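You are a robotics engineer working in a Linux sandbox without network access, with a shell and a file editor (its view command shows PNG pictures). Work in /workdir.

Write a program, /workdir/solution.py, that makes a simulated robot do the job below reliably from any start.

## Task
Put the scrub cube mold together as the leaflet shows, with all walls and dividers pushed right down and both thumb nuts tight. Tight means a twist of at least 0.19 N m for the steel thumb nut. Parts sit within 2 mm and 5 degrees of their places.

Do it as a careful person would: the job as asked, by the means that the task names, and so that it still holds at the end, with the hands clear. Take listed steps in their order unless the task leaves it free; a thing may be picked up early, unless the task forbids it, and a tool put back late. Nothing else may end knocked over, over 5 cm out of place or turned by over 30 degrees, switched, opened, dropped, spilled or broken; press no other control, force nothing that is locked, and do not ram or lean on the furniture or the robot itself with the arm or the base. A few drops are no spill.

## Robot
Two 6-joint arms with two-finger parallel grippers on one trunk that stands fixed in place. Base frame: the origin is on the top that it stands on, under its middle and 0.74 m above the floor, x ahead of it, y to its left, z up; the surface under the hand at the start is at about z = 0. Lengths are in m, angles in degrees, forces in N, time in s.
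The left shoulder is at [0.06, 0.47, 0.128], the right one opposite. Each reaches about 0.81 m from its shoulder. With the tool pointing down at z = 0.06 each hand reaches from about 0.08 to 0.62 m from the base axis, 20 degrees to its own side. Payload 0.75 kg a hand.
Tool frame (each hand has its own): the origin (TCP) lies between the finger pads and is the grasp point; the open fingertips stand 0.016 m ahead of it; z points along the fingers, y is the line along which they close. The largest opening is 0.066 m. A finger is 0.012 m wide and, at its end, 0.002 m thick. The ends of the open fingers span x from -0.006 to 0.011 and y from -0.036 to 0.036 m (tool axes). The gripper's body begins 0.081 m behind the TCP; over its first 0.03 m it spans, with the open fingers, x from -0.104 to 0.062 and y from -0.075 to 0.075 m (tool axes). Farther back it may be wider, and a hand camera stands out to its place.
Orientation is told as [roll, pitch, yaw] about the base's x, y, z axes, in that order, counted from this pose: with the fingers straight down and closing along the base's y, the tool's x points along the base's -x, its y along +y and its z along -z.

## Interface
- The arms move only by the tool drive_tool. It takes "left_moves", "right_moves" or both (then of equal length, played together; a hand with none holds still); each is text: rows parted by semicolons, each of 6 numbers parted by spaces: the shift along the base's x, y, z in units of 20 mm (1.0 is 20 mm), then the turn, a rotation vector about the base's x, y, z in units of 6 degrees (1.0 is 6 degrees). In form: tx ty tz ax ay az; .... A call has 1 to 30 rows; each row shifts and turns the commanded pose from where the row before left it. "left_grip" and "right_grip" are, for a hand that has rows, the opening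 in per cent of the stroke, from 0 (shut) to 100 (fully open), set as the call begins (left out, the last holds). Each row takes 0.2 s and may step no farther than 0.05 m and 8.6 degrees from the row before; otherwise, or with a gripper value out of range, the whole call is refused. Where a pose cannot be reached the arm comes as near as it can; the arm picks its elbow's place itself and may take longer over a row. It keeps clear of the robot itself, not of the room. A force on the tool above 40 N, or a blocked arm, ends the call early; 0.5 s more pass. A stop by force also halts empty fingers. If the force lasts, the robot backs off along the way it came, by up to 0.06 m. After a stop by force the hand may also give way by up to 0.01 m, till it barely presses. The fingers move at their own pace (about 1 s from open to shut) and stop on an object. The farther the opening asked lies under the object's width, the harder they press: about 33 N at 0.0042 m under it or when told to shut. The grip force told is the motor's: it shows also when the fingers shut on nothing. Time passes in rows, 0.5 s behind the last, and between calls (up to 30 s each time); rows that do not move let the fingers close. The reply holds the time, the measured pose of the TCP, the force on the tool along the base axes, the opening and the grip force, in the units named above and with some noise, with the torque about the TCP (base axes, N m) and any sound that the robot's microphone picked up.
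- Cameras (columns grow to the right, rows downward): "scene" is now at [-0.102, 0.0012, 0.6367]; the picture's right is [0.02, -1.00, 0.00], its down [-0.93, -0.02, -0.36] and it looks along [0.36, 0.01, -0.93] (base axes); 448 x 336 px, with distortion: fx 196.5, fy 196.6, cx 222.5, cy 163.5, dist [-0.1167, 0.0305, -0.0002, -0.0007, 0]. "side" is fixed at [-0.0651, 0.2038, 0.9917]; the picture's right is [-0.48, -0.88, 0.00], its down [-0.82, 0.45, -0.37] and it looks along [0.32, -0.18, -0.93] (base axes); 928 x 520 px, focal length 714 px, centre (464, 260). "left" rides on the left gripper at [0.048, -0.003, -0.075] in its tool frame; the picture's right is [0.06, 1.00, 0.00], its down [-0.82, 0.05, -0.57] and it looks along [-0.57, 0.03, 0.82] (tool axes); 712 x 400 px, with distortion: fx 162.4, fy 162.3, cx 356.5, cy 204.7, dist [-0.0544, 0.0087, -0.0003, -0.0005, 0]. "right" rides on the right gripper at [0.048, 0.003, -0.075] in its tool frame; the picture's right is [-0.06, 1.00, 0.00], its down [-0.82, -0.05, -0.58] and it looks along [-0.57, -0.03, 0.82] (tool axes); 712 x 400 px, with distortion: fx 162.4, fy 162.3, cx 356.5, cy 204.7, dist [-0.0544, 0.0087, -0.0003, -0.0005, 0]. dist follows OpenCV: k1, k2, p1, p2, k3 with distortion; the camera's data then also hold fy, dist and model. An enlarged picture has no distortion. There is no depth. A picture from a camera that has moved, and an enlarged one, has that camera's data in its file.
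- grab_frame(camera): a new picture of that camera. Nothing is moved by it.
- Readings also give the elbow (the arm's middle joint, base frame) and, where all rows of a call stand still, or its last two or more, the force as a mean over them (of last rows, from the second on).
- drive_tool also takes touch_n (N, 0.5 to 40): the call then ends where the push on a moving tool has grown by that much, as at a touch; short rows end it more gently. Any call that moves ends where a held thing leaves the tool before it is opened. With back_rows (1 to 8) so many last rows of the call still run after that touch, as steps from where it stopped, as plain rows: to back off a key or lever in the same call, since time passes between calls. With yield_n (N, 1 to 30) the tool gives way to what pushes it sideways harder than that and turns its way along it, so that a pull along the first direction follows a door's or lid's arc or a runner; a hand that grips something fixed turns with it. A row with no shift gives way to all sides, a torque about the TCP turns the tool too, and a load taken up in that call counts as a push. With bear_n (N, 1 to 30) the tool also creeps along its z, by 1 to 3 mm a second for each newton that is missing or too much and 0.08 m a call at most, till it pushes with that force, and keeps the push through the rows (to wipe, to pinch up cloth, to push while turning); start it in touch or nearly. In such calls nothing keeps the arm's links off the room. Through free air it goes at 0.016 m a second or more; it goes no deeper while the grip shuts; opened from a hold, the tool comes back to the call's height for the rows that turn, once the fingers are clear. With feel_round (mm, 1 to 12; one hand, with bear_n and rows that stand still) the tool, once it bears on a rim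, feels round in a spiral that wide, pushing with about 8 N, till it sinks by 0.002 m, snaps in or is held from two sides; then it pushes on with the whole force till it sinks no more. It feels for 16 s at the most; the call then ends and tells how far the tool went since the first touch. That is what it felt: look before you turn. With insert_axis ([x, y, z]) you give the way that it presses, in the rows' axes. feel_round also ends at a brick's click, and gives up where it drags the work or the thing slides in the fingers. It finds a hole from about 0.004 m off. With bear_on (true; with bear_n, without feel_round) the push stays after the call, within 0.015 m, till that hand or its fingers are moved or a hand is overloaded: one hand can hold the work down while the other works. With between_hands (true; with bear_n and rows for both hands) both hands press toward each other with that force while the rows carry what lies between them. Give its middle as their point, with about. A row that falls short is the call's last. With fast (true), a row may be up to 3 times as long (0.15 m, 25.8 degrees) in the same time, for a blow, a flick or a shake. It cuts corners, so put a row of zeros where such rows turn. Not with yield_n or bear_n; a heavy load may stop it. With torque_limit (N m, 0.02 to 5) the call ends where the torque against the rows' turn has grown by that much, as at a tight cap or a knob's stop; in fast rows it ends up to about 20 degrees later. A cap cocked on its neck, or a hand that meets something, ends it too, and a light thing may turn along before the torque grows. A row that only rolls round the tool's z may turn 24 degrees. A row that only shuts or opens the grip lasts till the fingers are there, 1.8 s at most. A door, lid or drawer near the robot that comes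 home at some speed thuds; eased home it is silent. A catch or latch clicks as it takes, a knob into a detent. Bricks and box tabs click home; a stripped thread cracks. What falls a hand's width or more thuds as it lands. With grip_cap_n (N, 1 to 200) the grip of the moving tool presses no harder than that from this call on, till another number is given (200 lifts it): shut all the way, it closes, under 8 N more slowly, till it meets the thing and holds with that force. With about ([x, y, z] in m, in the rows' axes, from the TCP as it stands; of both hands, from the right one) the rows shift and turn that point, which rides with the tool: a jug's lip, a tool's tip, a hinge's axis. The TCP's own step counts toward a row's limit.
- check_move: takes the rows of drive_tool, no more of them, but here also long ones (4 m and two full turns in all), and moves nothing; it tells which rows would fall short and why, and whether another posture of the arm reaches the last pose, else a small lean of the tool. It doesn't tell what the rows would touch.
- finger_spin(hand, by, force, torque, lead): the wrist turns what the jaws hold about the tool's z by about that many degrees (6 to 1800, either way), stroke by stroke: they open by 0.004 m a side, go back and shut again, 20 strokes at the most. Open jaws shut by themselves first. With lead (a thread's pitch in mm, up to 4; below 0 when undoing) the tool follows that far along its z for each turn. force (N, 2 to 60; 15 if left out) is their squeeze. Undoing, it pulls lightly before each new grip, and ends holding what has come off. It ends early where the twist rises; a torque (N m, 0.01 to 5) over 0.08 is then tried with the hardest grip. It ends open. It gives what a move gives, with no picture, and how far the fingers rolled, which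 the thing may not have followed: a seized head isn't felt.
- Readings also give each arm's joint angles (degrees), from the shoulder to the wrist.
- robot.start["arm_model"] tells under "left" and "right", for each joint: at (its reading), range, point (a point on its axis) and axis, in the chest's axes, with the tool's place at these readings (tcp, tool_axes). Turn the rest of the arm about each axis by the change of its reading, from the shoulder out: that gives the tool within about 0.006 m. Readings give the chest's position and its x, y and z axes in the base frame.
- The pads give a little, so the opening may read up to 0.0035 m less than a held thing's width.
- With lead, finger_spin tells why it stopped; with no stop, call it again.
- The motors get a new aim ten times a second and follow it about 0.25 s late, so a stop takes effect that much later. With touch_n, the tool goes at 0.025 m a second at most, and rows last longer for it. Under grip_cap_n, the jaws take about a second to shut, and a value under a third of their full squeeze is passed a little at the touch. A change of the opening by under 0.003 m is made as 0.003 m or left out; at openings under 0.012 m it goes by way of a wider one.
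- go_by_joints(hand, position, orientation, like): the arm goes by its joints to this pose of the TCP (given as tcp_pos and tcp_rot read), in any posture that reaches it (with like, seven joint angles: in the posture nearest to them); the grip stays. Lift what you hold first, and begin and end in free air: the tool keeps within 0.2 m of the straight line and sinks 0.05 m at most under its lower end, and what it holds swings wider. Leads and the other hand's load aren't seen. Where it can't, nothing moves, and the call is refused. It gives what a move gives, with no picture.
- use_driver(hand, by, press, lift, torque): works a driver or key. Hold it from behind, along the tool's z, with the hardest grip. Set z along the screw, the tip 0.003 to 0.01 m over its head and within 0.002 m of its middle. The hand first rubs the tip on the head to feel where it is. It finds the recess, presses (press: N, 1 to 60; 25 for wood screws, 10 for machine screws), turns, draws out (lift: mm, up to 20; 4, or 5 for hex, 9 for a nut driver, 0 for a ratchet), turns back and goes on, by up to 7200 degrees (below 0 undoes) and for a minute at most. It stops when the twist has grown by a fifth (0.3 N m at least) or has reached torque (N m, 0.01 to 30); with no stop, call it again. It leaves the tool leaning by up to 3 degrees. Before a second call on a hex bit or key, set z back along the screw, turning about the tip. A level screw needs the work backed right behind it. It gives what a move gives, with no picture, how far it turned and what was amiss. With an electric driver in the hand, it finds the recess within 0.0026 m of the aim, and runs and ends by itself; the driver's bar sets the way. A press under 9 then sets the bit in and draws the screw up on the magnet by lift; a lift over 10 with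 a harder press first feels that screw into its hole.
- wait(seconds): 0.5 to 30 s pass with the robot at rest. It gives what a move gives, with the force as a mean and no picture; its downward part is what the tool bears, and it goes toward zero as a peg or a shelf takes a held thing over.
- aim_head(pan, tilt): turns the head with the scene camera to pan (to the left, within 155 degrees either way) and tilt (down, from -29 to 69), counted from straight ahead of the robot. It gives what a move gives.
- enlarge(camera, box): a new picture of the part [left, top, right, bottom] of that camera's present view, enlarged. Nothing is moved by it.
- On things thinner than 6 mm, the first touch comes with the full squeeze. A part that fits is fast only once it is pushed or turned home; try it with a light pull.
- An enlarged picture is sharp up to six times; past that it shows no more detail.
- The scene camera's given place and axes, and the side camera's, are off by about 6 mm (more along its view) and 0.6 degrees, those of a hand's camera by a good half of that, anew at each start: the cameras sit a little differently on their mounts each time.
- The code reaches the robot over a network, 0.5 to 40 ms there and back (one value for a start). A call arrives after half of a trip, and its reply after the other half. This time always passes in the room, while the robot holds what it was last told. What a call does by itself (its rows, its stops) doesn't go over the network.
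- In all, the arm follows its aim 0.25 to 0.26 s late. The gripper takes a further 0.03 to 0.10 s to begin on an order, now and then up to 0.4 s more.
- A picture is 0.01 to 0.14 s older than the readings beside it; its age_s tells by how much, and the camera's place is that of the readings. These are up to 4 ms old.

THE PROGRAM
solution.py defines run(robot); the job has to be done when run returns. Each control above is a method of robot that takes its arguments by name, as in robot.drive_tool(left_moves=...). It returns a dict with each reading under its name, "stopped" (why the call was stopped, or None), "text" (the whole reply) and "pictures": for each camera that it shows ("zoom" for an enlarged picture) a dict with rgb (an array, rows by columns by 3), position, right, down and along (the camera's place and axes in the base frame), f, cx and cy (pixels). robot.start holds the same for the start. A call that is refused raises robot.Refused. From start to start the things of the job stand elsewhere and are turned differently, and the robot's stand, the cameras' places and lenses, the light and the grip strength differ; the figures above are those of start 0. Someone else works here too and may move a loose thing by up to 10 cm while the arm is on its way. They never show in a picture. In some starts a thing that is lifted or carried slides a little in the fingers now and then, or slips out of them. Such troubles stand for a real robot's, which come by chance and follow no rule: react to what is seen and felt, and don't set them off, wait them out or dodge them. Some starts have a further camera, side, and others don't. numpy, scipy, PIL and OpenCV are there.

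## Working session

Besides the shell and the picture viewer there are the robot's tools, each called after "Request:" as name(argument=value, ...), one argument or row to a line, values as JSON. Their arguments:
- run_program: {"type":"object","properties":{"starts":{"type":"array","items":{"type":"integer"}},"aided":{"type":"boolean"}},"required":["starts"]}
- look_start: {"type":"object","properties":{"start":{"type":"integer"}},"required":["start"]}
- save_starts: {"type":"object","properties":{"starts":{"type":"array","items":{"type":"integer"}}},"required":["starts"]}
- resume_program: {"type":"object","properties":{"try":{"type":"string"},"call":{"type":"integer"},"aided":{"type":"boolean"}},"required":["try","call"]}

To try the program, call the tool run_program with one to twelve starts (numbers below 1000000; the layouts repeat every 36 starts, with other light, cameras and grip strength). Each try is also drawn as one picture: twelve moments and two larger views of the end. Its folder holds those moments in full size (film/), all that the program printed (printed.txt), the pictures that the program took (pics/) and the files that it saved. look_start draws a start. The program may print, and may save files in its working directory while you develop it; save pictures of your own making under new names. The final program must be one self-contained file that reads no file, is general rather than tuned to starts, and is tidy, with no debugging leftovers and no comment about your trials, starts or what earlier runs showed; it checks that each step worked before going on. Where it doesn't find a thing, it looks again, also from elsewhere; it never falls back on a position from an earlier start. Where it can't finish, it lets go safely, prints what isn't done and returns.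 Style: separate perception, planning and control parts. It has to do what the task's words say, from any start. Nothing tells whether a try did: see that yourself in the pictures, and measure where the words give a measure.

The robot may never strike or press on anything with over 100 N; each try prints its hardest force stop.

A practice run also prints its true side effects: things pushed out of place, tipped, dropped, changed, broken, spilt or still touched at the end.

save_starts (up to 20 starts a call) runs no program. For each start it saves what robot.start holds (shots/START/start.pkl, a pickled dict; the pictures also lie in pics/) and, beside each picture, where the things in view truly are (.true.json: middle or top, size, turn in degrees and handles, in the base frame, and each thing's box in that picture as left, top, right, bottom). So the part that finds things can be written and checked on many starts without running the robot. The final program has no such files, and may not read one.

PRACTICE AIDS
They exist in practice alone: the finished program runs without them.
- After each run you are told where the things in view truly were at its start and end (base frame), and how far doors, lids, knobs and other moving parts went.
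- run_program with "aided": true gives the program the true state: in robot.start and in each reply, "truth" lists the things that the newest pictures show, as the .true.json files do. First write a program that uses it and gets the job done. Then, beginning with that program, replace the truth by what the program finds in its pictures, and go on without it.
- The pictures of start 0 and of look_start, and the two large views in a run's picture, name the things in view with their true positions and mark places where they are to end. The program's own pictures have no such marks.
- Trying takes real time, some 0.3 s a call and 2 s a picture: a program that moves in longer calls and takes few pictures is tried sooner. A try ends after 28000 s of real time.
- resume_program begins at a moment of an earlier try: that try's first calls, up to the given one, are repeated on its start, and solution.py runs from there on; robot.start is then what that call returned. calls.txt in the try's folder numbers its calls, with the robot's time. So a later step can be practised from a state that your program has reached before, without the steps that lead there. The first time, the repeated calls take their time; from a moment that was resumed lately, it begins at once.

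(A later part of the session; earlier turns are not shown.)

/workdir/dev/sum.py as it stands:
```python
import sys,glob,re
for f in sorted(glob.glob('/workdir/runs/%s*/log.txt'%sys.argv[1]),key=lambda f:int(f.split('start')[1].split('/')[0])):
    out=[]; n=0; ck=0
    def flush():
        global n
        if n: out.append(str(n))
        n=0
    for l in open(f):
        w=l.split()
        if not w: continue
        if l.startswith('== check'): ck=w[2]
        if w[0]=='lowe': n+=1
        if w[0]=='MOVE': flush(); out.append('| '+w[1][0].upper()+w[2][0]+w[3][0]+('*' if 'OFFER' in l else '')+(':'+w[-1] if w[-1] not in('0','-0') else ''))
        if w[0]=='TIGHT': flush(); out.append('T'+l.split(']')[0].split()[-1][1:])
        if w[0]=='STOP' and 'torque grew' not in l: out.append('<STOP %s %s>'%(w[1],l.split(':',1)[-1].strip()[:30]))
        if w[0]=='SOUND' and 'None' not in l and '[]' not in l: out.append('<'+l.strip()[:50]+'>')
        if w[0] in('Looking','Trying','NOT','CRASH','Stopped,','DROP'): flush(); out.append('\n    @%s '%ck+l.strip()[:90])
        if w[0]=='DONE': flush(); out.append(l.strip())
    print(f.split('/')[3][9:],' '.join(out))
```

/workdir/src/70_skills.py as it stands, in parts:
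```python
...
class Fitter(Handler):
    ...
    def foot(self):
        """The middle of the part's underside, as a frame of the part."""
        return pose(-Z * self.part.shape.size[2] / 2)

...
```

Request:
run_program(
  starts=[42,69,10,26,66,67,58,63,52,53],
  aided=true,
)

```text
start 42: the program ran to its end; ended at 715 s after 800 calls; force stops 0; side effects: none; picture: runs/031_start42/film.png
truly, at the start (base frame, m): long mold wall middle [0.432, 0.307, 0.029], turned -90.0 degrees; short mold wall middle [0.307, 0.297, 0.027], turned -94.0 degrees; long divider middle [0.391, -0.15, 0.031], turned -90.0 degrees; long mold wall middle [0.37, 0.307, 0.029], turned -90.0 degrees; short mold wall middle [0.176, 0.373, 0.024], turned 29.0 degrees; long divider middle [0.436, -0.15, 0.031], turned -90.0 degrees; short divider middle [0.258, -0.15, 0.031], turned -90.0 degrees; short divider middle [0.303, -0.15, 0.031], turned -90.0 degrees; short divider middle [0.346, -0.15, 0.031], turned -90.0 degrees; steel thumb nut middle [0.434, 0.04, 0.017], turned 0.0 degrees; steel thumb nut middle [0.434, 0.11, 0.017], turned 0.0 degrees; mold base middle [0.307, 0.075, 0.043], turned -90.0 degrees; mold parts board middle [0.337, 0.075, 0.011], turned -90.0 degrees; mold leaflet middle [0.575, 0.079, 0.133], turned -89.0 degrees
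truly, at the end (base frame, m): long mold wall middle [0.242, 0.075, 0.045], turned 91.0 degrees; short mold wall middle [0.304, 0.15, 0.047], turned 1.0 degrees; long divider middle [0.288, 0.076, 0.051], turned -89.0 degrees; long mold wall middle [0.369, 0.077, 0.045], turned -89.0 degrees; short mold wall middle [0.306, 0.002, 0.047], turned -179.0 degrees; long divider middle [0.323, 0.076, 0.051], turned -89.0 degrees; short divider middle [0.305, 0.111, 0.051], turned 1.0 degrees; short divider middle [0.305, 0.076, 0.051], turned 1.0 degrees; short divider middle [0.306, 0.041, 0.051], turned -179.0 degrees; steel thumb nut middle [0.239, 0.093, 0.073], turned -97.0 degrees; steel thumb nut middle [0.372, 0.06, 0.073], turned -20.0 degrees

start 69: the program ran to its end; ended at 735 s after 804 calls; force stops 0; side effects: none; picture: runs/031_start69/film.png
truly, at the start (base frame, m): long mold wall middle [0.432, 0.307, 0.029], turned -90.0 degrees; short mold wall middle [0.307, 0.307, 0.027], turned -90.0 degrees; long divider middle [0.391, -0.15, 0.031], turned -90.0 degrees; long mold wall middle [0.37, 0.307, 0.029], turned -90.0 degrees; short mold wall middle [0.183, 0.377, 0.006], turned 90.0 degrees; long divider middle [0.436, -0.15, 0.031], turned -90.0 degrees; short divider middle [0.258, -0.15, 0.031], turned -90.0 degrees; short divider middle [0.303, -0.15, 0.031], turned -90.0 degrees; short divider middle [0.346, -0.15, 0.031], turned -90.0 degrees; steel thumb nut middle [0.425, 0.043, 0.017], turned 88.0 degrees; steel thumb nut middle [0.434, 0.11, 0.017], turned 0.0 degrees; mold base middle [0.307, 0.075, 0.043], turned -90.0 degrees; mold parts board middle [0.337, 0.075, 0.011], turned -90.0 degrees; mold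 leaflet middle [0.57, 0.075, 0.133], turned -90.0 degrees
truly, at the end (base frame, m): long mold wall middle [0.243, 0.075, 0.045], turned 89.0 degrees; short mold wall middle [0.307, 0.15, 0.047], turned 0.0 degrees; long divider middle [0.289, 0.075, 0.051], turned -90.0 degrees; long mold wall middle [0.369, 0.075, 0.045], turned -90.0 degrees; short mold wall middle [0.306, 0.0, 0.047], turned 180.0 degrees; long divider middle [0.324, 0.075, 0.051], turned -90.0 degrees; short divider middle [0.307, 0.11, 0.051], turned 0.0 degrees; short divider middle [0.306, 0.075, 0.051], turned 0.0 degrees; short divider middle [0.306, 0.04, 0.051], turned 180.0 degrees; steel thumb nut middle [0.372, 0.058, 0.073], turned 0.0 degrees; steel thumb nut middle [0.241, 0.093, 0.073], turned -33.0 degrees

start 10: the program ran to its end; ended at 710 s after 758 calls; force stops 0; side effects: none; picture: runs/031_start10/film.png
truly, at the start (base frame, m): long mold wall middle [0.432, 0.357, 0.029], turned -90.0 degrees; short mold wall middle [0.307, 0.357, 0.027], turned -90.0 degrees; long divider middle [0.391, -0.1, 0.031], turned -90.0 degrees; long mold wall middle [0.37, 0.357, 0.029], turned -90.0 degrees; short mold wall middle [0.209, 0.401, 0.027], turned -132.0 degrees; long divider middle [0.436, -0.1, 0.031], turned -90.0 degrees; short divider middle [0.258, -0.1, 0.031], turned -90.0 degrees; short divider middle [0.303, -0.1, 0.031], turned -90.0 degrees; short divider middle [0.346, -0.1, 0.031], turned -90.0 degrees; steel thumb nut middle [0.419, 0.074, 0.017], turned -65.0 degrees; steel thumb nut middle [0.44, 0.204, 0.017], turned -38.0 degrees; mold base middle [0.307, 0.125, 0.043], turned -90.0 degrees; mold parts board middle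 [0.337, 0.125, 0.011], turned -90.0 degrees; mold leaflet middle [0.57, 0.125, 0.133], turned -90.0 degrees
truly, at the end (base frame, m): long mold wall middle [0.244, 0.123, 0.045], turned 90.0 degrees; short mold wall middle [0.308, 0.049, 0.047], turned -179.0 degrees; long divider middle [0.325, 0.124, 0.051], turned -90.0 degrees; long mold wall middle [0.37, 0.124, 0.045], turned -89.0 degrees; short mold wall middle [0.307, 0.199, 0.047], turned 0.0 degrees; long divider middle [0.29, 0.124, 0.051], turned -90.0 degrees; short divider middle [0.307, 0.089, 0.051], turned 0.0 degrees; short divider middle [0.307, 0.124, 0.051], turned 0.0 degrees; short divider middle [0.307, 0.159, 0.051], turned 0.0 degrees; steel thumb nut middle [0.373, 0.107, 0.073], turned 167.0 degrees; steel thumb nut middle [0.241, 0.141, 0.073], turned -5.0 degrees

start 26: the program ran to its end; ended at 710 s after 769 calls; force stops 0; side effects: none; picture: runs/031_start26/film.png
truly, at the start (base frame, m): long mold wall middle [0.432, 0.357, 0.029], turned -90.0 degrees; short mold wall middle [0.307, 0.357, 0.027], turned -90.0 degrees; long divider middle [0.391, -0.1, 0.031], turned -90.0 degrees; long mold wall middle [0.37, 0.357, 0.029], turned -90.0 degrees; short mold wall middle [0.221, 0.442, 0.027], turned -119.0 degrees; long divider middle [0.436, -0.1, 0.031], turned -90.0 degrees; short divider middle [0.258, -0.1, 0.031], turned -90.0 degrees; short divider middle [0.303, -0.1, 0.031], turned -90.0 degrees; short divider middle [0.346, -0.1, 0.031], turned -90.0 degrees; steel thumb nut middle [0.434, 0.09, 0.017], turned 0.0 degrees; steel thumb nut middle [0.429, 0.151, 0.017], turned -99.0 degrees; mold base middle [0.307, 0.125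, 0.043], turned -90.0 degrees; mold parts board middle [0.337, 0.125, 0.011], turned -90.0 degrees; mold leaflet middle [0.57, 0.125, 0.133], turned -90.0 degrees
truly, at the end (base frame, m): long mold wall middle [0.243, 0.125, 0.045], turned 89.0 degrees; short mold wall middle [0.307, 0.05, 0.047], turned 180.0 degrees; long divider middle [0.289, 0.124, 0.051], turned -90.0 degrees; long mold wall middle [0.37, 0.124, 0.045], turned -90.0 degrees; short mold wall middle [0.307, 0.199, 0.047], turned 0.0 degrees; long divider middle [0.324, 0.124, 0.051], turned -90.0 degrees; short divider middle [0.307, 0.124, 0.051], turned 0.0 degrees; short divider middle [0.307, 0.089, 0.051], turned 0.0 degrees; short divider middle [0.307, 0.159, 0.051], turned 0.0 degrees; steel thumb nut middle [0.241, 0.142, 0.073], turned 116.0 degrees; steel thumb nut middle [0.373, 0.107, 0.073], turned 124.0 degrees

start 66: the program ran to its end; ended at 758 s after 822 calls; force stops 0; side effects: none; picture: runs/031_start66/film.png
truly, at the start (base frame, m): long mold wall middle [0.432, 0.357, 0.029], turned -90.0 degrees; short mold wall middle [0.307, 0.357, 0.027], turned -90.0 degrees; long divider middle [0.391, -0.1, 0.031], turned -90.0 degrees; long mold wall middle [0.37, 0.357, 0.029], turned -90.0 degrees; short mold wall middle [0.214, 0.436, 0.027], turned 48.0 degrees; long divider middle [0.436, -0.1, 0.031], turned -90.0 degrees; short divider middle [0.258, -0.1, 0.031], turned -90.0 degrees; short divider middle [0.303, -0.1, 0.031], turned -90.0 degrees; short divider middle [0.346, -0.1, 0.031], turned -90.0 degrees; steel thumb nut middle [0.434, 0.09, 0.017], turned 0.0 degrees; steel thumb nut middle [0.434, 0.16, 0.017], turned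 0.0 degrees; mold base middle [0.307, 0.125, 0.043], turned -90.0 degrees; mold parts board middle [0.337, 0.125, 0.011], turned -90.0 degrees; mold leaflet middle [0.578, 0.112, 0.133], turned -89.0 degrees
truly, at the end (base frame, m): long mold wall middle [0.244, 0.125, 0.045], turned 90.0 degrees; short mold wall middle [0.307, 0.199, 0.047], turned 0.0 degrees; long divider middle [0.325, 0.125, 0.051], turned -90.0 degrees; long mold wall middle [0.371, 0.125, 0.045], turned -90.0 degrees; short mold wall middle [0.308, 0.05, 0.047], turned -180.0 degrees; long divider middle [0.29, 0.125, 0.051], turned -90.0 degrees; short divider middle [0.308, 0.125, 0.051], turned 0.0 degrees; short divider middle [0.308, 0.16, 0.051], turned 0.0 degrees; short divider middle [0.308, 0.089, 0.051], turned 0.0 degrees; steel thumb nut middle [0.373, 0.107, 0.073], turned 67.0 degrees; steel thumb nut middle [0.241, 0.142, 0.073], turned -85.0 degrees

start 67: the program ran to its end; ended at 692 s after 743 calls; force stops 0; side effects: none; picture: runs/031_start67/film.png
truly, at the start (base frame, m): long mold wall middle [0.432, 0.357, 0.029], turned -90.0 degrees; short mold wall middle [0.307, 0.357, 0.027], turned -90.0 degrees; long divider middle [0.391, -0.1, 0.031], turned -90.0 degrees; long mold wall middle [0.37, 0.357, 0.029], turned -90.0 degrees; short mold wall middle [0.211, 0.436, 0.027], turned 38.0 degrees; long divider middle [0.436, -0.1, 0.031], turned -90.0 degrees; short divider middle [0.258, -0.1, 0.031], turned -90.0 degrees; short divider middle [0.303, -0.1, 0.031], turned -90.0 degrees; short divider middle [0.346, -0.1, 0.031], turned -90.0 degrees; steel thumb nut middle [0.434, 0.09, 0.017], turned 0.0 degrees; steel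 thumb nut middle [0.434, 0.16, 0.017], turned 0.0 degrees; mold base middle [0.307, 0.125, 0.043], turned -90.0 degrees; mold parts board middle [0.337, 0.125, 0.011], turned -90.0 degrees; mold leaflet middle [0.579, 0.124, 0.133], turned -89.0 degrees
truly, at the end (base frame, m): long mold wall middle [0.243, 0.127, 0.045], turned 89.0 degrees; short mold wall middle [0.307, 0.201, 0.047], turned -1.0 degrees; long divider middle [0.324, 0.126, 0.051], turned -90.0 degrees; long mold wall middle [0.369, 0.125, 0.045], turned -90.0 degrees; short mold wall middle [0.306, 0.051, 0.047], turned 179.0 degrees; long divider middle [0.289, 0.126, 0.051], turned -90.0 degrees; short divider middle [0.306, 0.091, 0.051], turned -1.0 degrees; short divider middle [0.306, 0.126, 0.051], turned -1.0 degrees; short divider middle [0.307, 0.161, 0.051], turned -1.0 degrees; steel thumb nut middle [0.372, 0.108, 0.073], turned -40.0 degrees; steel thumb nut middle [0.241, 0.144, 0.073], turned -84.0 degrees

start 58: the program ran to its end; ended at 746 s after 772 calls; force stops 0; side effects: none; picture: runs/031_start58/film.png
truly, at the start (base frame, m): long mold wall middle [0.382, 0.307, 0.029], turned -90.0 degrees; short mold wall middle [0.28, 0.27, 0.027], turned 99.0 degrees; long divider middle [0.341, -0.15, 0.031], turned -90.0 degrees; long mold wall middle [0.32, 0.307, 0.029], turned -90.0 degrees; short mold wall middle [0.12, 0.326, 0.023], turned 146.0 degrees; long divider middle [0.386, -0.15, 0.031], turned -90.0 degrees; short divider middle [0.208, -0.15, 0.031], turned -90.0 degrees; short divider middle [0.253, -0.15, 0.031], turned -90.0 degrees; short divider middle [0.296, -0.15, 0.031], turned -90.0 degrees; steel thumb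 nut middle [0.384, 0.04, 0.017], turned 0.0 degrees; steel thumb nut middle [0.384, 0.098, 0.017], turned -171.0 degrees; mold leaflet middle [0.527, 0.06, 0.133], turned -90.0 degrees; mold base middle [0.257, 0.075, 0.043], turned -90.0 degrees; mold parts board middle [0.287, 0.075, 0.011], turned -90.0 degrees
truly, at the end (base frame, m): long mold wall middle [0.192, 0.08, 0.045], turned 89.0 degrees; short mold wall middle [0.255, 0.004, 0.047], turned 179.0 degrees; long divider middle [0.273, 0.079, 0.051], turned 89.0 degrees; long mold wall middle [0.318, 0.078, 0.045], turned -90.0 degrees; short mold wall middle [0.256, 0.154, 0.047], turned -1.0 degrees; long divider middle [0.238, 0.079, 0.051], turned -91.0 degrees; short divider middle [0.256, 0.114, 0.051], turned -1.0 degrees; short divider middle [0.255, 0.079, 0.051], turned -1.0 degrees; short divider middle [0.255, 0.044, 0.051], turned -1.0 degrees; steel thumb nut middle [0.321, 0.061, 0.073], turned -129.0 degrees; steel thumb nut middle [0.189, 0.097, 0.073], turned 51.0 degrees

start 63: the program ran to its end; ended at 714 s after 768 calls; force stops 0; side effects: none; picture: runs/031_start63/film.png
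truly, at the start (base frame, m): long mold wall middle [0.432, 0.357, 0.029], turned -90.0 degrees; short mold wall middle [0.307, 0.357, 0.027], turned -90.0 degrees; long divider middle [0.391, -0.1, 0.031], turned -90.0 degrees; long mold wall middle [0.37, 0.357, 0.029], turned -90.0 degrees; short mold wall middle [0.198, 0.343, 0.027], turned 27.0 degrees; long divider middle [0.436, -0.1, 0.031], turned -90.0 degrees; short divider middle [0.258, -0.1, 0.031], turned -90.0 degrees; short divider middle [0.303, -0.1, 0.031], turned -90.0 degrees; short divider middle [0.346, -0.1, 0.031], turned -90.0 degrees; steel thumb nut middle [0.442, 0.156, 0.017], turned 82.0 degrees; steel thumb nut middle [0.443, 0.225, 0.017], turned 64.0 degrees; mold base middle [0.307, 0.125, 0.043], turned -90.0 degrees; mold parts board middle [0.337, 0.125, 0.011], turned -90.0 degrees; mold leaflet middle [0.57, 0.125, 0.133], turned -90.0 degrees
truly, at the end (base frame, m): long mold wall middle [0.369, 0.126, 0.045], turned -89.0 degrees; short mold wall middle [0.305, 0.2, 0.047], turned 1.0 degrees; long divider middle [0.323, 0.126, 0.051], turned -90.0 degrees; long mold wall middle [0.243, 0.125, 0.045], turned 90.0 degrees; short mold wall middle [0.307, 0.051, 0.047], turned -179.0 degrees; long divider middle [0.288, 0.125, 0.051], turned -89.0 degrees; short divider middle [0.306, 0.126, 0.051], turned 1.0 degrees; short divider middle [0.306, 0.161, 0.051], turned 1.0 degrees; short divider middle [0.306, 0.09, 0.051], turned 1.0 degrees; steel thumb nut middle [0.373, 0.109, 0.073], turned 58.0 degrees; steel thumb nut middle [0.24, 0.143, 0.073], turned 14.0 degrees

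start 52: the program ran to its end; ended at 793 s after 805 calls; force stops 0; side effects: none; picture: runs/031_start52/film.png
truly, at the start (base frame, m): long mold wall middle [0.382, 0.307, 0.029], turned -90.0 degrees; short mold wall middle [0.257, 0.307, 0.027], turned -90.0 degrees; long divider middle [0.341, -0.15, 0.031], turned -90.0 degrees; long mold wall middle [0.32, 0.307, 0.029], turned -90.0 degrees; short mold wall middle [0.01, 0.27, 0.018], turned -118.0 degrees; long divider middle [0.386, -0.15, 0.031], turned -90.0 degrees; short divider middle [0.208, -0.15, 0.031], turned -90.0 degrees; short divider middle [0.253, -0.15, 0.031], turned -90.0 degrees; short divider middle [0.296, -0.15, 0.031], turned -90.0 degrees; steel thumb nut middle [0.384, 0.04, 0.017], turned 0.0 degrees; steel thumb nut middle [0.384, 0.11, 0.017], turned 0.0 degrees; mold base middle [0.257, 0.075, 0.043], turned -90.0 degrees; mold parts board middle [0.287, 0.075, 0.011], turned -90.0 degrees; mold leaflet middle [0.52, 0.075, 0.133], turned -90.0 degrees
truly, at the end (base frame, m): long mold wall middle [0.19, 0.081, 0.045], turned 89.0 degrees; short mold wall middle [0.253, 0.005, 0.047], turned 179.0 degrees; long divider middle [0.271, 0.08, 0.051], turned 89.0 degrees; long mold wall middle [0.317, 0.079, 0.045], turned -91.0 degrees; short mold wall middle [0.255, 0.155, 0.047], turned -1.0 degrees; long divider middle [0.236, 0.08, 0.051], turned -91.0 degrees; short divider middle [0.254, 0.08, 0.051], turned -1.0 degrees; short divider middle [0.255, 0.115, 0.051], turned -1.0 degrees; short divider middle [0.253, 0.045, 0.051], turned -1.0 degrees; steel thumb nut middle [0.32, 0.061, 0.073], turned -49.0 degrees; steel thumb nut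 middle [0.188, 0.098, 0.073], turned 176.0 degrees

start 53: the program ran to its end; ended at 744 s after 797 calls; force stops 0; side effects: none; picture: runs/031_start53/film.png
truly, at the start (base frame, m): long mold wall middle [0.432, 0.357, 0.029], turned -90.0 degrees; short mold wall middle [0.292, 0.321, 0.027], turned -106.0 degrees; long divider middle [0.391, -0.1, 0.031], turned -90.0 degrees; long mold wall middle [0.37, 0.357, 0.029], turned -90.0 degrees; short mold wall middle [0.242, 0.427, 0.027], turned 149.0 degrees; long divider middle [0.436, -0.1, 0.031], turned -90.0 degrees; short divider middle [0.258, -0.1, 0.031], turned -90.0 degrees; short divider middle [0.303, -0.1, 0.031], turned -90.0 degrees; short divider middle [0.346, -0.1, 0.031], turned -90.0 degrees; steel thumb nut middle [0.436, 0.074, 0.017], turned 21.0 degrees; steel thumb nut middle [0.431, 0.137, 0.017], turned 54.0 degrees; mold base middle [0.307, 0.125, 0.043], turned -90.0 degrees; mold parts board middle [0.337, 0.125, 0.011], turned -90.0 degrees; mold leaflet middle [0.574, 0.104, 0.133], turned -89.0 degrees
truly, at the end (base frame, m): long mold wall middle [0.371, 0.124, 0.045], turned -90.0 degrees; short mold wall middle [0.308, 0.199, 0.047], turned 0.0 degrees; long divider middle [0.291, 0.124, 0.051], turned -90.0 degrees; long mold wall middle [0.244, 0.124, 0.045], turned 90.0 degrees; short mold wall middle [0.308, 0.049, 0.047], turned 180.0 degrees; long divider middle [0.326, 0.124, 0.051], turned -90.0 degrees; short divider middle [0.308, 0.089, 0.051], turned 0.0 degrees; short divider middle [0.308, 0.124, 0.051], turned 0.0 degrees; short divider middle [0.308, 0.159, 0.051], turned 0.0 degrees; steel thumb nut middle [0.242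, 0.142, 0.073], turned -68.0 degrees; steel thumb nut middle [0.374, 0.107, 0.073], turned -102.0 degrees
```

```bash
cd /workdir; python3 dev/sum.py 031
```

```text
10 | Lwl 6 | Lwl 6 | Swl:20 6 | Swl 9 | Tnl 3 T.3 | Tnl 5 T.36 | Ldr:25 6 | Ldl:30 7 | Sdl:15 6 | Sdl:20 6 | Sdl:25 6 DONE t=706
26 | Lwl 7 | Lwl 8 | Swl 6 | Swl 6 | Tnl 3 T.37 | Tnl 3 T.3 | Ldr:25 10 | Ldr:30 6 | Sdl:20 6 | Sdl:25 8 | Sdl:25 7 DONE t=707
42 | Lwl 9 | Lwl 7 | Swl 6 | Swl:25 6 | Tnl 3 T.34 | Tnl 5 T.32 | Ldr:15 7 | Ldr:20 6 | Sdr:20 6 | Sdl:30 7 | Sdl:30 11 DONE t=711
52 | Lwl 7 | Lwl 7 | Swl 6 | Swl 13 
    @201 Looking afresh: the short wall does not go in. | Swr 5 | Tnl 3 T.35 | Tnl 3 T.34 | Ldr:10 8 | Ldr:10 7 | Sdr:10 8 | Sdl:25 6 | Sdl:30 6 DONE t=789
53 | Lwl <STOP 79 the held thing left the tool; > 
    @69 Looking afresh: stopped in row 4 (left hand): the held thing left the tool; the commanded  | Lwl 6 | Lwl 7 | Swl 6 | Swl 6 | Tnl 3 T.29 | Tnl 3 T.35 | Ldr:25 8 | Ldr:30 7 | Sdl:15 7 | Sdl:20 6 | Sdl:25 7 DONE t=740
58 | Lwl 9 | Lwl 7 | Swl 7 | Swl 8 | Tnl 6 T.26 | Tnl 4 T.3 | Ldr:10 6 | Ldr:15 7 | Sdr:10 7 | Sdl:25 6 | Sdl:30 7 DONE t=742
63 | Lwl 7 | Lwl 
    @111 Looking afresh: the long wall is not where it was. | Lwl 8 | Swl 6 | Swl:15 6 | Tnl 3 T.32 | Tnl 3 T.31 | Ldr:25 6 | Ldl:30 8 | Sdl:20 8 | Sdl:25 7 | Sdl:25 7 DONE t=710
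66 | Lwl 7 | Lwl 9 | Swl 6 | Swl 6 | Tnl 3 T.37 | Tnl 3 T.35 | Ldr:25 6 | Ldr:30 8 | Sdl:20 10 | Sdl:25 7 | Sdl:25 
    @742 Looking afresh: the short divider is not where it was. | Sdl:-25 7 DONE t=754
67 | Lwl 8 | Lwl 7 | Swl 6 | Swl 6 | Tnl 3 T.28 | Tnl 3 T.32 | Ldr:30 8 | Ldl:30 7 | Sdl:15 7 | Sdl:20 6 | Sdl:25 6 DONE t=688
69 | Lwl 6 | Lwl 8 | Swl 6 | Swr*:5 6 
    @230 Looking afresh: the short wall is not right down. | Swl 4 | Tnl 3 T.31 | Tnl 3 T.4 | Ldr:15 7 | Ldr:20 9 | Sdr:15 6 | Sdl:30 6 | Sdl:30 7 DONE t=732
```

```bash
cd /workdir && cat > dev/ar.sh <<'EOF'
#!/bin/bash
# ar.sh run pattern before after
grep -m${5:-1} -B$3 -A$4 -- "$2" /workdir/runs/$1/log.txt | sed -e 's/#0 //g' -e 's/  */ /g' -e 's/\. / /g' -e 's/\[ /[/g' -e 's/\] \[[^]]*\] foot.*/]/' | cut -c1-150
EOF
chmod +x dev/ar.sh; dev/ar.sh 031_start52 "does not go in" 20 20; echo; dev/ar.sh 031_start69 "not right down" 22 18
```

```text
 way False 0.99 0.75
 #38 part [3.11 -0.93 0.38 | 0.05 0.31 0.01] 0.99 78
 carr [-1.22 0.77 67.84 | 0.05 1.23 0.40] c200 F-6,14,-4.6 0.98 v1 0.97 T [6.6 -1.5 -1.7]
 hold [-0.66 -0.07 0.28 | -0.12 0.83 -0.03] w 0.0109 stretch 0.546 [68 34 63 -2 85 -114.]
== checkpoint 201 lower t=170
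 #41 mold [-0.89 1.51 -1.03 | 0.05 -0.02 0.12] 0.96 228
 lowe 0 [-1.00 1.32 42.78 | -0.02 0.05 -0.22] c202 F0,-5,2.7 0.98 v1 #41 0.96 T [6.3 -1.4 -1.2]
 lowe 0 [-0.08 -0.06 29.28 | 0.30 -1.58 0.00] c209 F-5,11,-2.3 #42 0.97 v1 0.96 T [6.7 -1 -1 ]
 lowe 0 [0.05 0.43 21.79 | -0.03 -0.08 0.01] c211 F2,-5,2.9 0.99 v1 #43 0.96 T [5.7 -1.6 -0.9]
 lowe 0 [-0.57 -0.01 12.23 | -0.13 0.24 0.13] c213 F-1,3,2.3 0.99 v1 0.96 T [5.7 -0.8 -1.5]
 lowe 0 [0.69 0.23 4.03 | 0.03 -0.04 0.21] c215 F0,-2,3.9 1.00 v1 0.95 T [6 -1.6 -1.3]
 lowe 0 [-0.91 0.49 1.75 | 0.29 -0.18 0.16] c218 F4,-8,10.0 0.99 v1 0.95 T [5.3 -1.4 -2 ]
 #44 hold [2.10 0.13 1.53 | -0.08 -0.75 0.08] 0.89 0.98 56
 lowe 0 [-1.36 0.09 3.42 | 0.43 1.09 0.22] c223 F1,-4,11.5 #44 0.98 v1 0.94 T [4.2 -0.8 -3.5]
 lowe 1 [-1.47 0.18 3.31 | 0.40 0.86 0.33] c229 F-5,14,2.6 #45 0.97 v1 0.95 T [4.3 -0.8 -2.7]
 lowe 2 [-1.27 0.16 3.28 | 0.42 0.78 0.36] c235 F-4,14,4.1 0.97 v1 #46 0.94 T [4.3 -0.9 -3.4]
 lowe 3 [-1.23 0.08 2.86 | 0.48 0.72 0.21] c241 F-4,12,3.6 0.97 v1 0.93 T [4.6 -1.3 -3.2]
 lowe 4 [-1.38 0.06 2.89 | 0.28 0.86 0.24] c247 F-4,12,3.1 0.97 v1 0.94 T [4.5 -1.3 -3.2]
 lowe 5 [-1.19 0.12 2.82 | 0.55 0.52 0.16] c253 F-3,13,5.7 0.97 v1 0.94 T [4.9 -1.4 -3.2]
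 lowe 6 [-1.08 0.17 2.54 | 0.50 0.32 0.20] c259 F-3,12,4.6 1.00 v1 0.94 T [4 -1.5 -3 ]
Looking afresh: the short wall does not go in.
== checkpoint 259 clear t=234
== checkpoint 264 afresh t=241
SURVEY short wall 1 c266..272 rest 1.00 0.71 0.70 0.69
 FOUND #47 1.00 [247 2 50.] yaw -180 roll -0 pitch -0 T [6.5 -1 -3 ]
 TRUE [([0.254, 0.001, 0.047], -180.0, 0), ([0.257, 0.15, 0.047], 0.0, 0)]
== checkpoint 272 short wall t=241
MOVE short wall right [251 2.] from [247 2 50.] yaw -180 roll -0 pitch -0 cost -499.9 lean 0
 way False 1.00 0.73
 #48 part [3.51 -0.23 0.77 | -0.22 -0.04 -0.01] 0.92 70
 hold [1.17 0.00 -0.57 | -0.00 0.32 0.00] w 0.0109 stretch 0.524 [68 34 71 1 73 -113.]
== checkpoint 282 lower t=251
 lowe 0 [-0.91 1.00 3.20 | 1.48 1.30 0.27] c283 F-5,-12,-0.2 #52 0.98 v1 0.97 T [2.9 -0.5 -3.1]
 lowe 0 [-0.77 -0.30 2.63 | -0.07 0.65 0.06] c289 F1,2,17.7 0.97 v1 #53 0.95 T [4 -1.5 -2.4]
 lowe 1 [-0.74 -0.21 2.47 | -0.10 0.52 0.04] c292 F6,13,3.3 0.98 v1 0.94 T [3.9 -0.6 -2.6]
 lowe 2 [-0.74 -0.33 2.46 | -0.16 0.46 0.04] c298 F5,12,4.2 0.98 v1 0.94 T [3.9 -0.6 -2.6]
 lowe 3 [-0.90 -0.21 2.49 | 0.13 0.76 0.03] c301 F6,12,3.9 0.98 v1 0.93 T [3.7 -0.4 -2.5]
 lowered t=272
 insp [1.12 0.72 -0.26 | -0.24 -0.15 -0.10] c307 F-7,-19,-5.3 0.98 v1 0.97 T [4.4 -0.2 -0 ]
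 SEATED #56 0.98 v3 [1.17 -0.01 -0.34 | -0.13 -0.05 -0.01] [-0.39 -0.29] T [4.5 -0.9 0.1]
== checkpoint 309 thumb nut t=278

 lowe 0 [0.55 -0.03 0.19 | -0.16 -0.34 0.05] c181 F-5,5,7.7 0.99 v1 0.95 T [-0.8 3.7 0.1]
 lowered t=147
 insp [0.04 -0.58 -0.84 | -0.21 0.17 0.00] c187 F-8,10,-2.6 0.99 v1 0.92 T [-0.4 2.7 0.3]
 SEATED #37 0.99 v3 [-0.14 -0.33 0.25 | -0.18 0.11 -0.03] [0.36 0.14] T [-0.2 2.5 -0.8]
== checkpoint 189 short wall t=152
MOVE short wall right [308 -2.] from [185 375 6.] yaw 90 roll 90 pitch 0 OFFER cost 7.8 lean 5
 way False 1.00 1.00
== checkpoint 203 handover t=162
 way False 0.99 0.73
 handed
 carr [-0.41 -1.11 70.89 | -0.25 -0.11 0.06] c229 F2,3,3.3 #48 0.98 v1 0.97 T [0.7 3.8 0.1]
 hold [-1.10 -0.06 0.17 | -0.09 -0.26 0.51] w 0.0108 stretch 0.552 [65 36 60 -8 81 -119.]
== checkpoint 230 lower t=193
 lowe 0 [-0.03 -0.10 44.10 | -0.05 -0.15 -0.03] c231 F-1,-3,2.1 0.98 v1 0.97 T [-0.2 4.1 -0.6]
 lowe 0 [0.22 0.29 30.69 | 0.17 -1.38 -0.24] c238 F9,20,0.0 0.98 v1 0.98 T [0.3 3.6 -0.5]
 lowe 0 [0.54 0.12 21.82 | 0.26 -0.04 0.11] c240 F8,19,-0.6 0.98 v1 #49 0.98 T [0.1 3.6 -0.5]
 lowe 0 [0.98 -0.10 14.16 | -0.23 0.01 -0.26] c242 F0,2,3.9 0.98 v1 0.97 T [0.5 3.4 -0.1]
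 lowe 0 [0.50 -0.35 6.92 | -0.34 -0.02 -0.19] c244 F1,2,3.2 0.98 v1 0.96 T [-0.3 3.3 0 ]
 lowe 0 [0.26 -0.39 0.39 | 0.03 -0.29 -0.13] c247 F1,5,11.4 #50 0.99 v1 0.96 T [0.6 4 -0.3]
 lowered t=209
 insp [0.11 0.38 -0.13 | -0.07 -0.06 0.05] c253 F-7,-20,-5.4 #50 0.99 v1 0.96 T [0.4 4.4 0.1]
 #53 part [-0.17 0.58 2.27 | -0.32 0.29 0.06] 0.97 194
Looking afresh: the short wall is not right down.
== checkpoint 255 clear t=215
== checkpoint 259 afresh t=220
SURVEY short wall 1 c261..267 rest 1.00 0.63 0.62 0.58
 FOUND #54 1.00 [306 -3 49.] yaw 180 roll -0 pitch 0 T [2.3 3.8 -2.3]
 TRUE [([0.307, 0.149, 0.047], 0.0, 0), ([0.308, 0.001, 0.047], -180.0, 0)]
== checkpoint 267 short wall t=220
MOVE short wall left [307 -3.] from [306 -3 49.] yaw 180 roll -0 pitch 0 cost -499.8 lean 0
 way False 1.00 0.80
 #55 part [2.73 0.24 0.01 | -0.27 -0.08 0.19] 0.99 70
 hold [-1.30 0.00 -0.83 | -0.00 0.09 -0.00] w 0.0108 stretch 0.541 [61 38 65 3 76 -119.]
== checkpoint 275 lower t=230
 lowe 0 [-0.47 0.06 1.58 | 0.84 0.00 0.03] c276 F-2,3,4.0 0.98 v1 0.92 T [-0.5 2.8 -1.7]
 lowe 0 [-0.45 0.09 2.09 | -0.04 0.39 -0.01] c279 F4,-5,14.1 0.97 v1 #58 0.91 T [-1.3 3.3 -2.2]
 lowe 1 [-0.33 0.25 2.31 | 0.40 0.05 0.36] c285 F-6,12,1.9 0.98 v1 0.89 T [-1 3.3 -2 ]
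 lowe 2 [1.13 0.32 1.44 | 0.53 -0.18 -0.08] c288 F-8,14,3.1 0.98 v1 0.88 T [-0.4 3.2 -0.8]
 lowered t=243
 insp [-0.58 0.04 -0.76 | -0.24 -0.04 0.07] c294 F7,-12,-0.1 0.98 v1 0.96 T [-1.5 3 0.6]
 SEATED #61 0.97 v3 [0.63 0.17 -0.33 | -0.07 -0.06 -0.08] [-0.39 -0.27] T [-0.3 3.1 0.2]
```

```bash
cd /workdir && dev/ar.sh 031_start58 "TIGHT" 38 0; echo; dev/ar.sh 031_start63 "not where" 5 7;  dev/ar.sh 031_start66 "not where" 5 7; dev/ar.sh 031_start53 "Looking afresh" 5 9
```

```text
 insp [0.44 0.39 1.36 | 0.14 -0.12 -0.20] c247 F6,-11,-0.4 0.93 v1 0.93 T [-3.8 -1.9 -0.5]
 SEATED #49 0.97 v3 [0.05 0.18 0.17 | -0.17 -0.08 0.07] [0.09 0.24] T [-4.2 -2 0.7]
== checkpoint 249 thumb nut t=221
MOVE thumb nut left [195 94.] from [384 99 23.] yaw 0 roll -1 pitch 3 cost 0.1 lean 0
 way False 0.88
 #50 part [3.78 -0.22 -3.99 | 0.12 0.40 0.01] 0.87 45
 #51 part [0.23 0.68 -2.65 | -1.10 0.98 -0.04] 0.76 0.78 45
 #52 part [-0.30 -0.04 -0.56 | -0.51 0.00 0.00] 0.78 0.79 45
 carr [0.68 -3.01 33.54 | 0.07 0.19 -0.01] c262 F5,-12,-0.8 0.95 v1 0.89 T [-4.7 -1.4 -0.6]
 hold [1.21 -0.05 -1.58 | -0.02 0.47 14.83] w 0.0243 stretch 0.436 [71 11 99 -1 69 43.]
== checkpoint 263 lower t=237
 lowe 0 [0.20 -1.93 20.17 | 0.41 -0.12 -0.06] c264 F0,-1,4.4 #53 0.95 v1 0.88 T [-3.9 -2.4 -1.1]
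 lowe 0 [0.07 -0.52 9.46 | -0.71 0.30 0.06] c269 F0,-1,4.0 0.95 v1 #54 0.88 T [-4.3 -1.6 -1.4]
 lowe 0 [0.51 -0.27 6.92 | 0.26 -0.17 -0.06] c272 F-0,-0,15.9 0.93 v1 0.90 T [-3.9 -1.6 -1 ]
 lowe 0 [0.52 -0.27 6.92 | 0.23 -0.18 -0.07] c275 F0,-2,16.0 0.93 v1 0.91 T [-4 -1.6 -1 ]
 lowe 1 [0.46 0.36 6.95 | 0.36 -0.58 -0.21] c279 F-4,9,1.6 0.95 v1 0.88 T [-4.6 -1.5 -0.8]
 lowe 2 [0.65 0.31 7.06 | 0.23 -0.25 -0.26] c282 F-4,9,3.5 0.94 v1 0.89 T [-4.6 -1.2 -0.9]
 lowered t=255
== checkpoint 282 tighten t=255
 nut_ [0.50 0.67 6.53 | 0.37 -0.30 -0.48] c285 F0,2,-4.7 0.94 v1 0.95 T [-4.6 -1.2 -0.9]
 hand [2.15 -1.07 13.94] [0.47 -0.89] base [261.06 77.19 9.67] 89.9
 nut_ [1.44 1.57 5.90 | 0.07 0.24 0.72] c295 F1,-3,-0.8 0.94 v1 #56 0.95 T [-5.2 0.3 -1.3]
 hand [-1.52 1.95 15.3 ] [-0.44 0.77] base [260.16 78.37 9.66] 89.2
 nut_ [0.19 0.21 5.53 | -0.00 0.15 0.22] c304 F0,-2,0.0 0.94 v1 0.96 T [-4.6 -1.7 -1.8]
 hand [-0.51 0.24 16.26] [-0.07 -0.02] base [259.96 78.15 9.57] 88.9
 nut_ [0.11 -0.10 4.79 | 0.03 0.28 -0.11] c312 F-0,1,-2.1 0.94 v1 0.95 T [-4.4 -1.7 -1.9]
 hand [-0.4 -0.61 17.74] [-0.35 -0.34] base [260.07 78.14 9.49] 89.1
 nut_ [0.43 0.08 3.57 | 0.13 0.42 0.06] c319 F-0,2,-1.0 0.94 v1 0.96 T [-4.4 -1.6 -1.9]
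 hand [-0.35 0.89 16.59] [-0.37 0.02] base [260.06 78.3 9.63] 89.0
 nut_ [0.13 -0.06 2.76 | 0.14 0.19 0.06] c326 F1,-1,-1.8 0.94 v1 0.94 T [-4.5 -1.8 -1.1]
 hand [-0.56 0.49 16.65] [-0.15 0.08] base [260.08 78.16 9.61] 88.9
 nut_ [0.37 0.62 1.92 | 0.15 0.26 0.17] c333 F1,-2,-0.5 0.94 v1 0.95 T [-4.5 -0.7 -1.1]
 hand [-0.82 0.79 14.9 ] [-0.21 -0.08] base [259.59 78.46 9.5 ] 88.8
 STOP 337 drive_tool stopped in row 22 (left hand): the torque grew by the amount asked; the commanded pose is now the measured one
 nut_ [0.20 -0.10 1.09 | -0.00 0.19 -0.02] c341 F1,0,-1.3 0.94 v1 #63 0.92 T [-4.1 -1.2 -1.1]
 hand [-0.03 -0.2 16.07] [0.51 0.01] base [259.86 78.3 9.54] 88.8
 nut_ [0.02 0.02 0.81 | 0.08 0.36 0.04] c350 F3,-9,-2.0 0.94 v1 0.91 T [-4.3 -1.3 -0.8]
 hand [-1.05 -0.8 16.18] [-0.1 0.12] base [259.86 78.26 9.43] 88.7
 TIGHT [0.28 -0.03 0.26] base [259.86 78.26 9.43] 88.7

== checkpoint 111 long wall t=83
MOVE long wall left [244 124.] from [369 358 29.] yaw -89 roll -0 pitch -0 cost 0.1 lean 0
 way False 0.99 0.59 0.63 0.99
 #20 part [1.95 -0.41 0.27 | -0.08 -0.02 -0.01] 0.99 120
 #21 part FAILED [0.00 0.00 0.00 | 0.00 0.00 0.00] 0.14 0.15 118
Looking afresh: the long wall is not where it was.
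== checkpoint 116 clear t=89
== checkpoint 120 afresh t=97
SURVEY long wall 1 c122..130 rest 0.71 0.36 0.17 0.17 0.17
 FOUND #22 0.93 [426 363 29.] yaw -86 roll -0 pitch -0 T [1.3 -2 0 ]
 TRUE [([0.37, 0.124, 0.045], -90.0, 0), ([0.427, 0.361, 0.029], -87.0, 0)]
== checkpoint 130 long wall t=97
MOVE long wall left [245 124.] from [426 363 29.] yaw -86 roll -0 pitch -0 cost 0.1 lean 0
== checkpoint 742 short divider t=696
MOVE short divider left [315 93.] from [352 -97 31.] yaw 90 roll 3 pitch -0 cost 4.4 lean 25
 way False 0.99
 #146 part [0.17 -0.38 0.39 | -0.01 -0.58 -0.14] 0.76 0.57 53
 #147 part FAILED [0.00 0.00 0.00 | 0.00 0.00 0.00] 0.66 0.53 66
Looking afresh: the short divider is not where it was.
== checkpoint 749 clear t=704
== checkpoint 754 afresh t=714
SURVEY short divider 1 c756..763 rest 0.91 0.45 0.25 0.24 0.19
 FOUND #148 0.93 [353 -97 31.] yaw 90 roll 3 pitch -0 T [-6.6 -2.7 0 ]
 TRUE [([0.308, 0.125, 0.051], 0.0, 0), ([0.308, 0.16, 0.051], 0.0, 0), ([0.346, -0.1, 0.031], -90.0, 3)]
== checkpoint 763 short divider t=714
MOVE short divider left [314 93.] from [353 -97 31.] yaw 90 roll 3 pitch -0 cost 8.0 lean -25
CAL [(4, '[-0.91 0.41 2.34 | -0.11 0.06 0.03]'), (4, '[3.30 -2.99 -2.26 | 0.06 0.06 0.03]')]
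== checkpoint 69 long wall t=52
MOVE long wall left [248 124.] from [436 357 29.] yaw -90 roll -0 pitch -0 cost 0.1 lean 0
 way False 0.98 0.57 0.62 0.98
 STOP 79 drive_tool stopped in row 4 (left hand): the held thing left the tool; the commanded pose is now the measured one
Looking afresh: stopped in row 4 (left hand): the held thing left the tool; the commanded pose is now the measured one.
== checkpoint 80 clear t=65
== checkpoint 84 afresh t=74
SURVEY long wall 2 c86..101 rest 0.89 0.67 0.64 0.51 0.41
 FOUND #15 0.90 [374 357 29.] yaw -90 roll -0 pitch -0 T [-3.7 0.3 -0.1]
 FOUND #16 0.90 [435 353 29.] yaw -89 roll -0 pitch -0 T [-3.9 -0.1 -0 ]
 TRUE [([0.431, 0.353, 0.029], -89.0, 0), ([0.37, 0.357, 0.029], -90.0, 0)]
== checkpoint 101 long wall t=74
MOVE long wall left [248 124.] from [374 357 29.] yaw -90 roll -0 pitch -0 cost 0.1 lean 0
 way False 0.99 0.58 0.62 0.99
```

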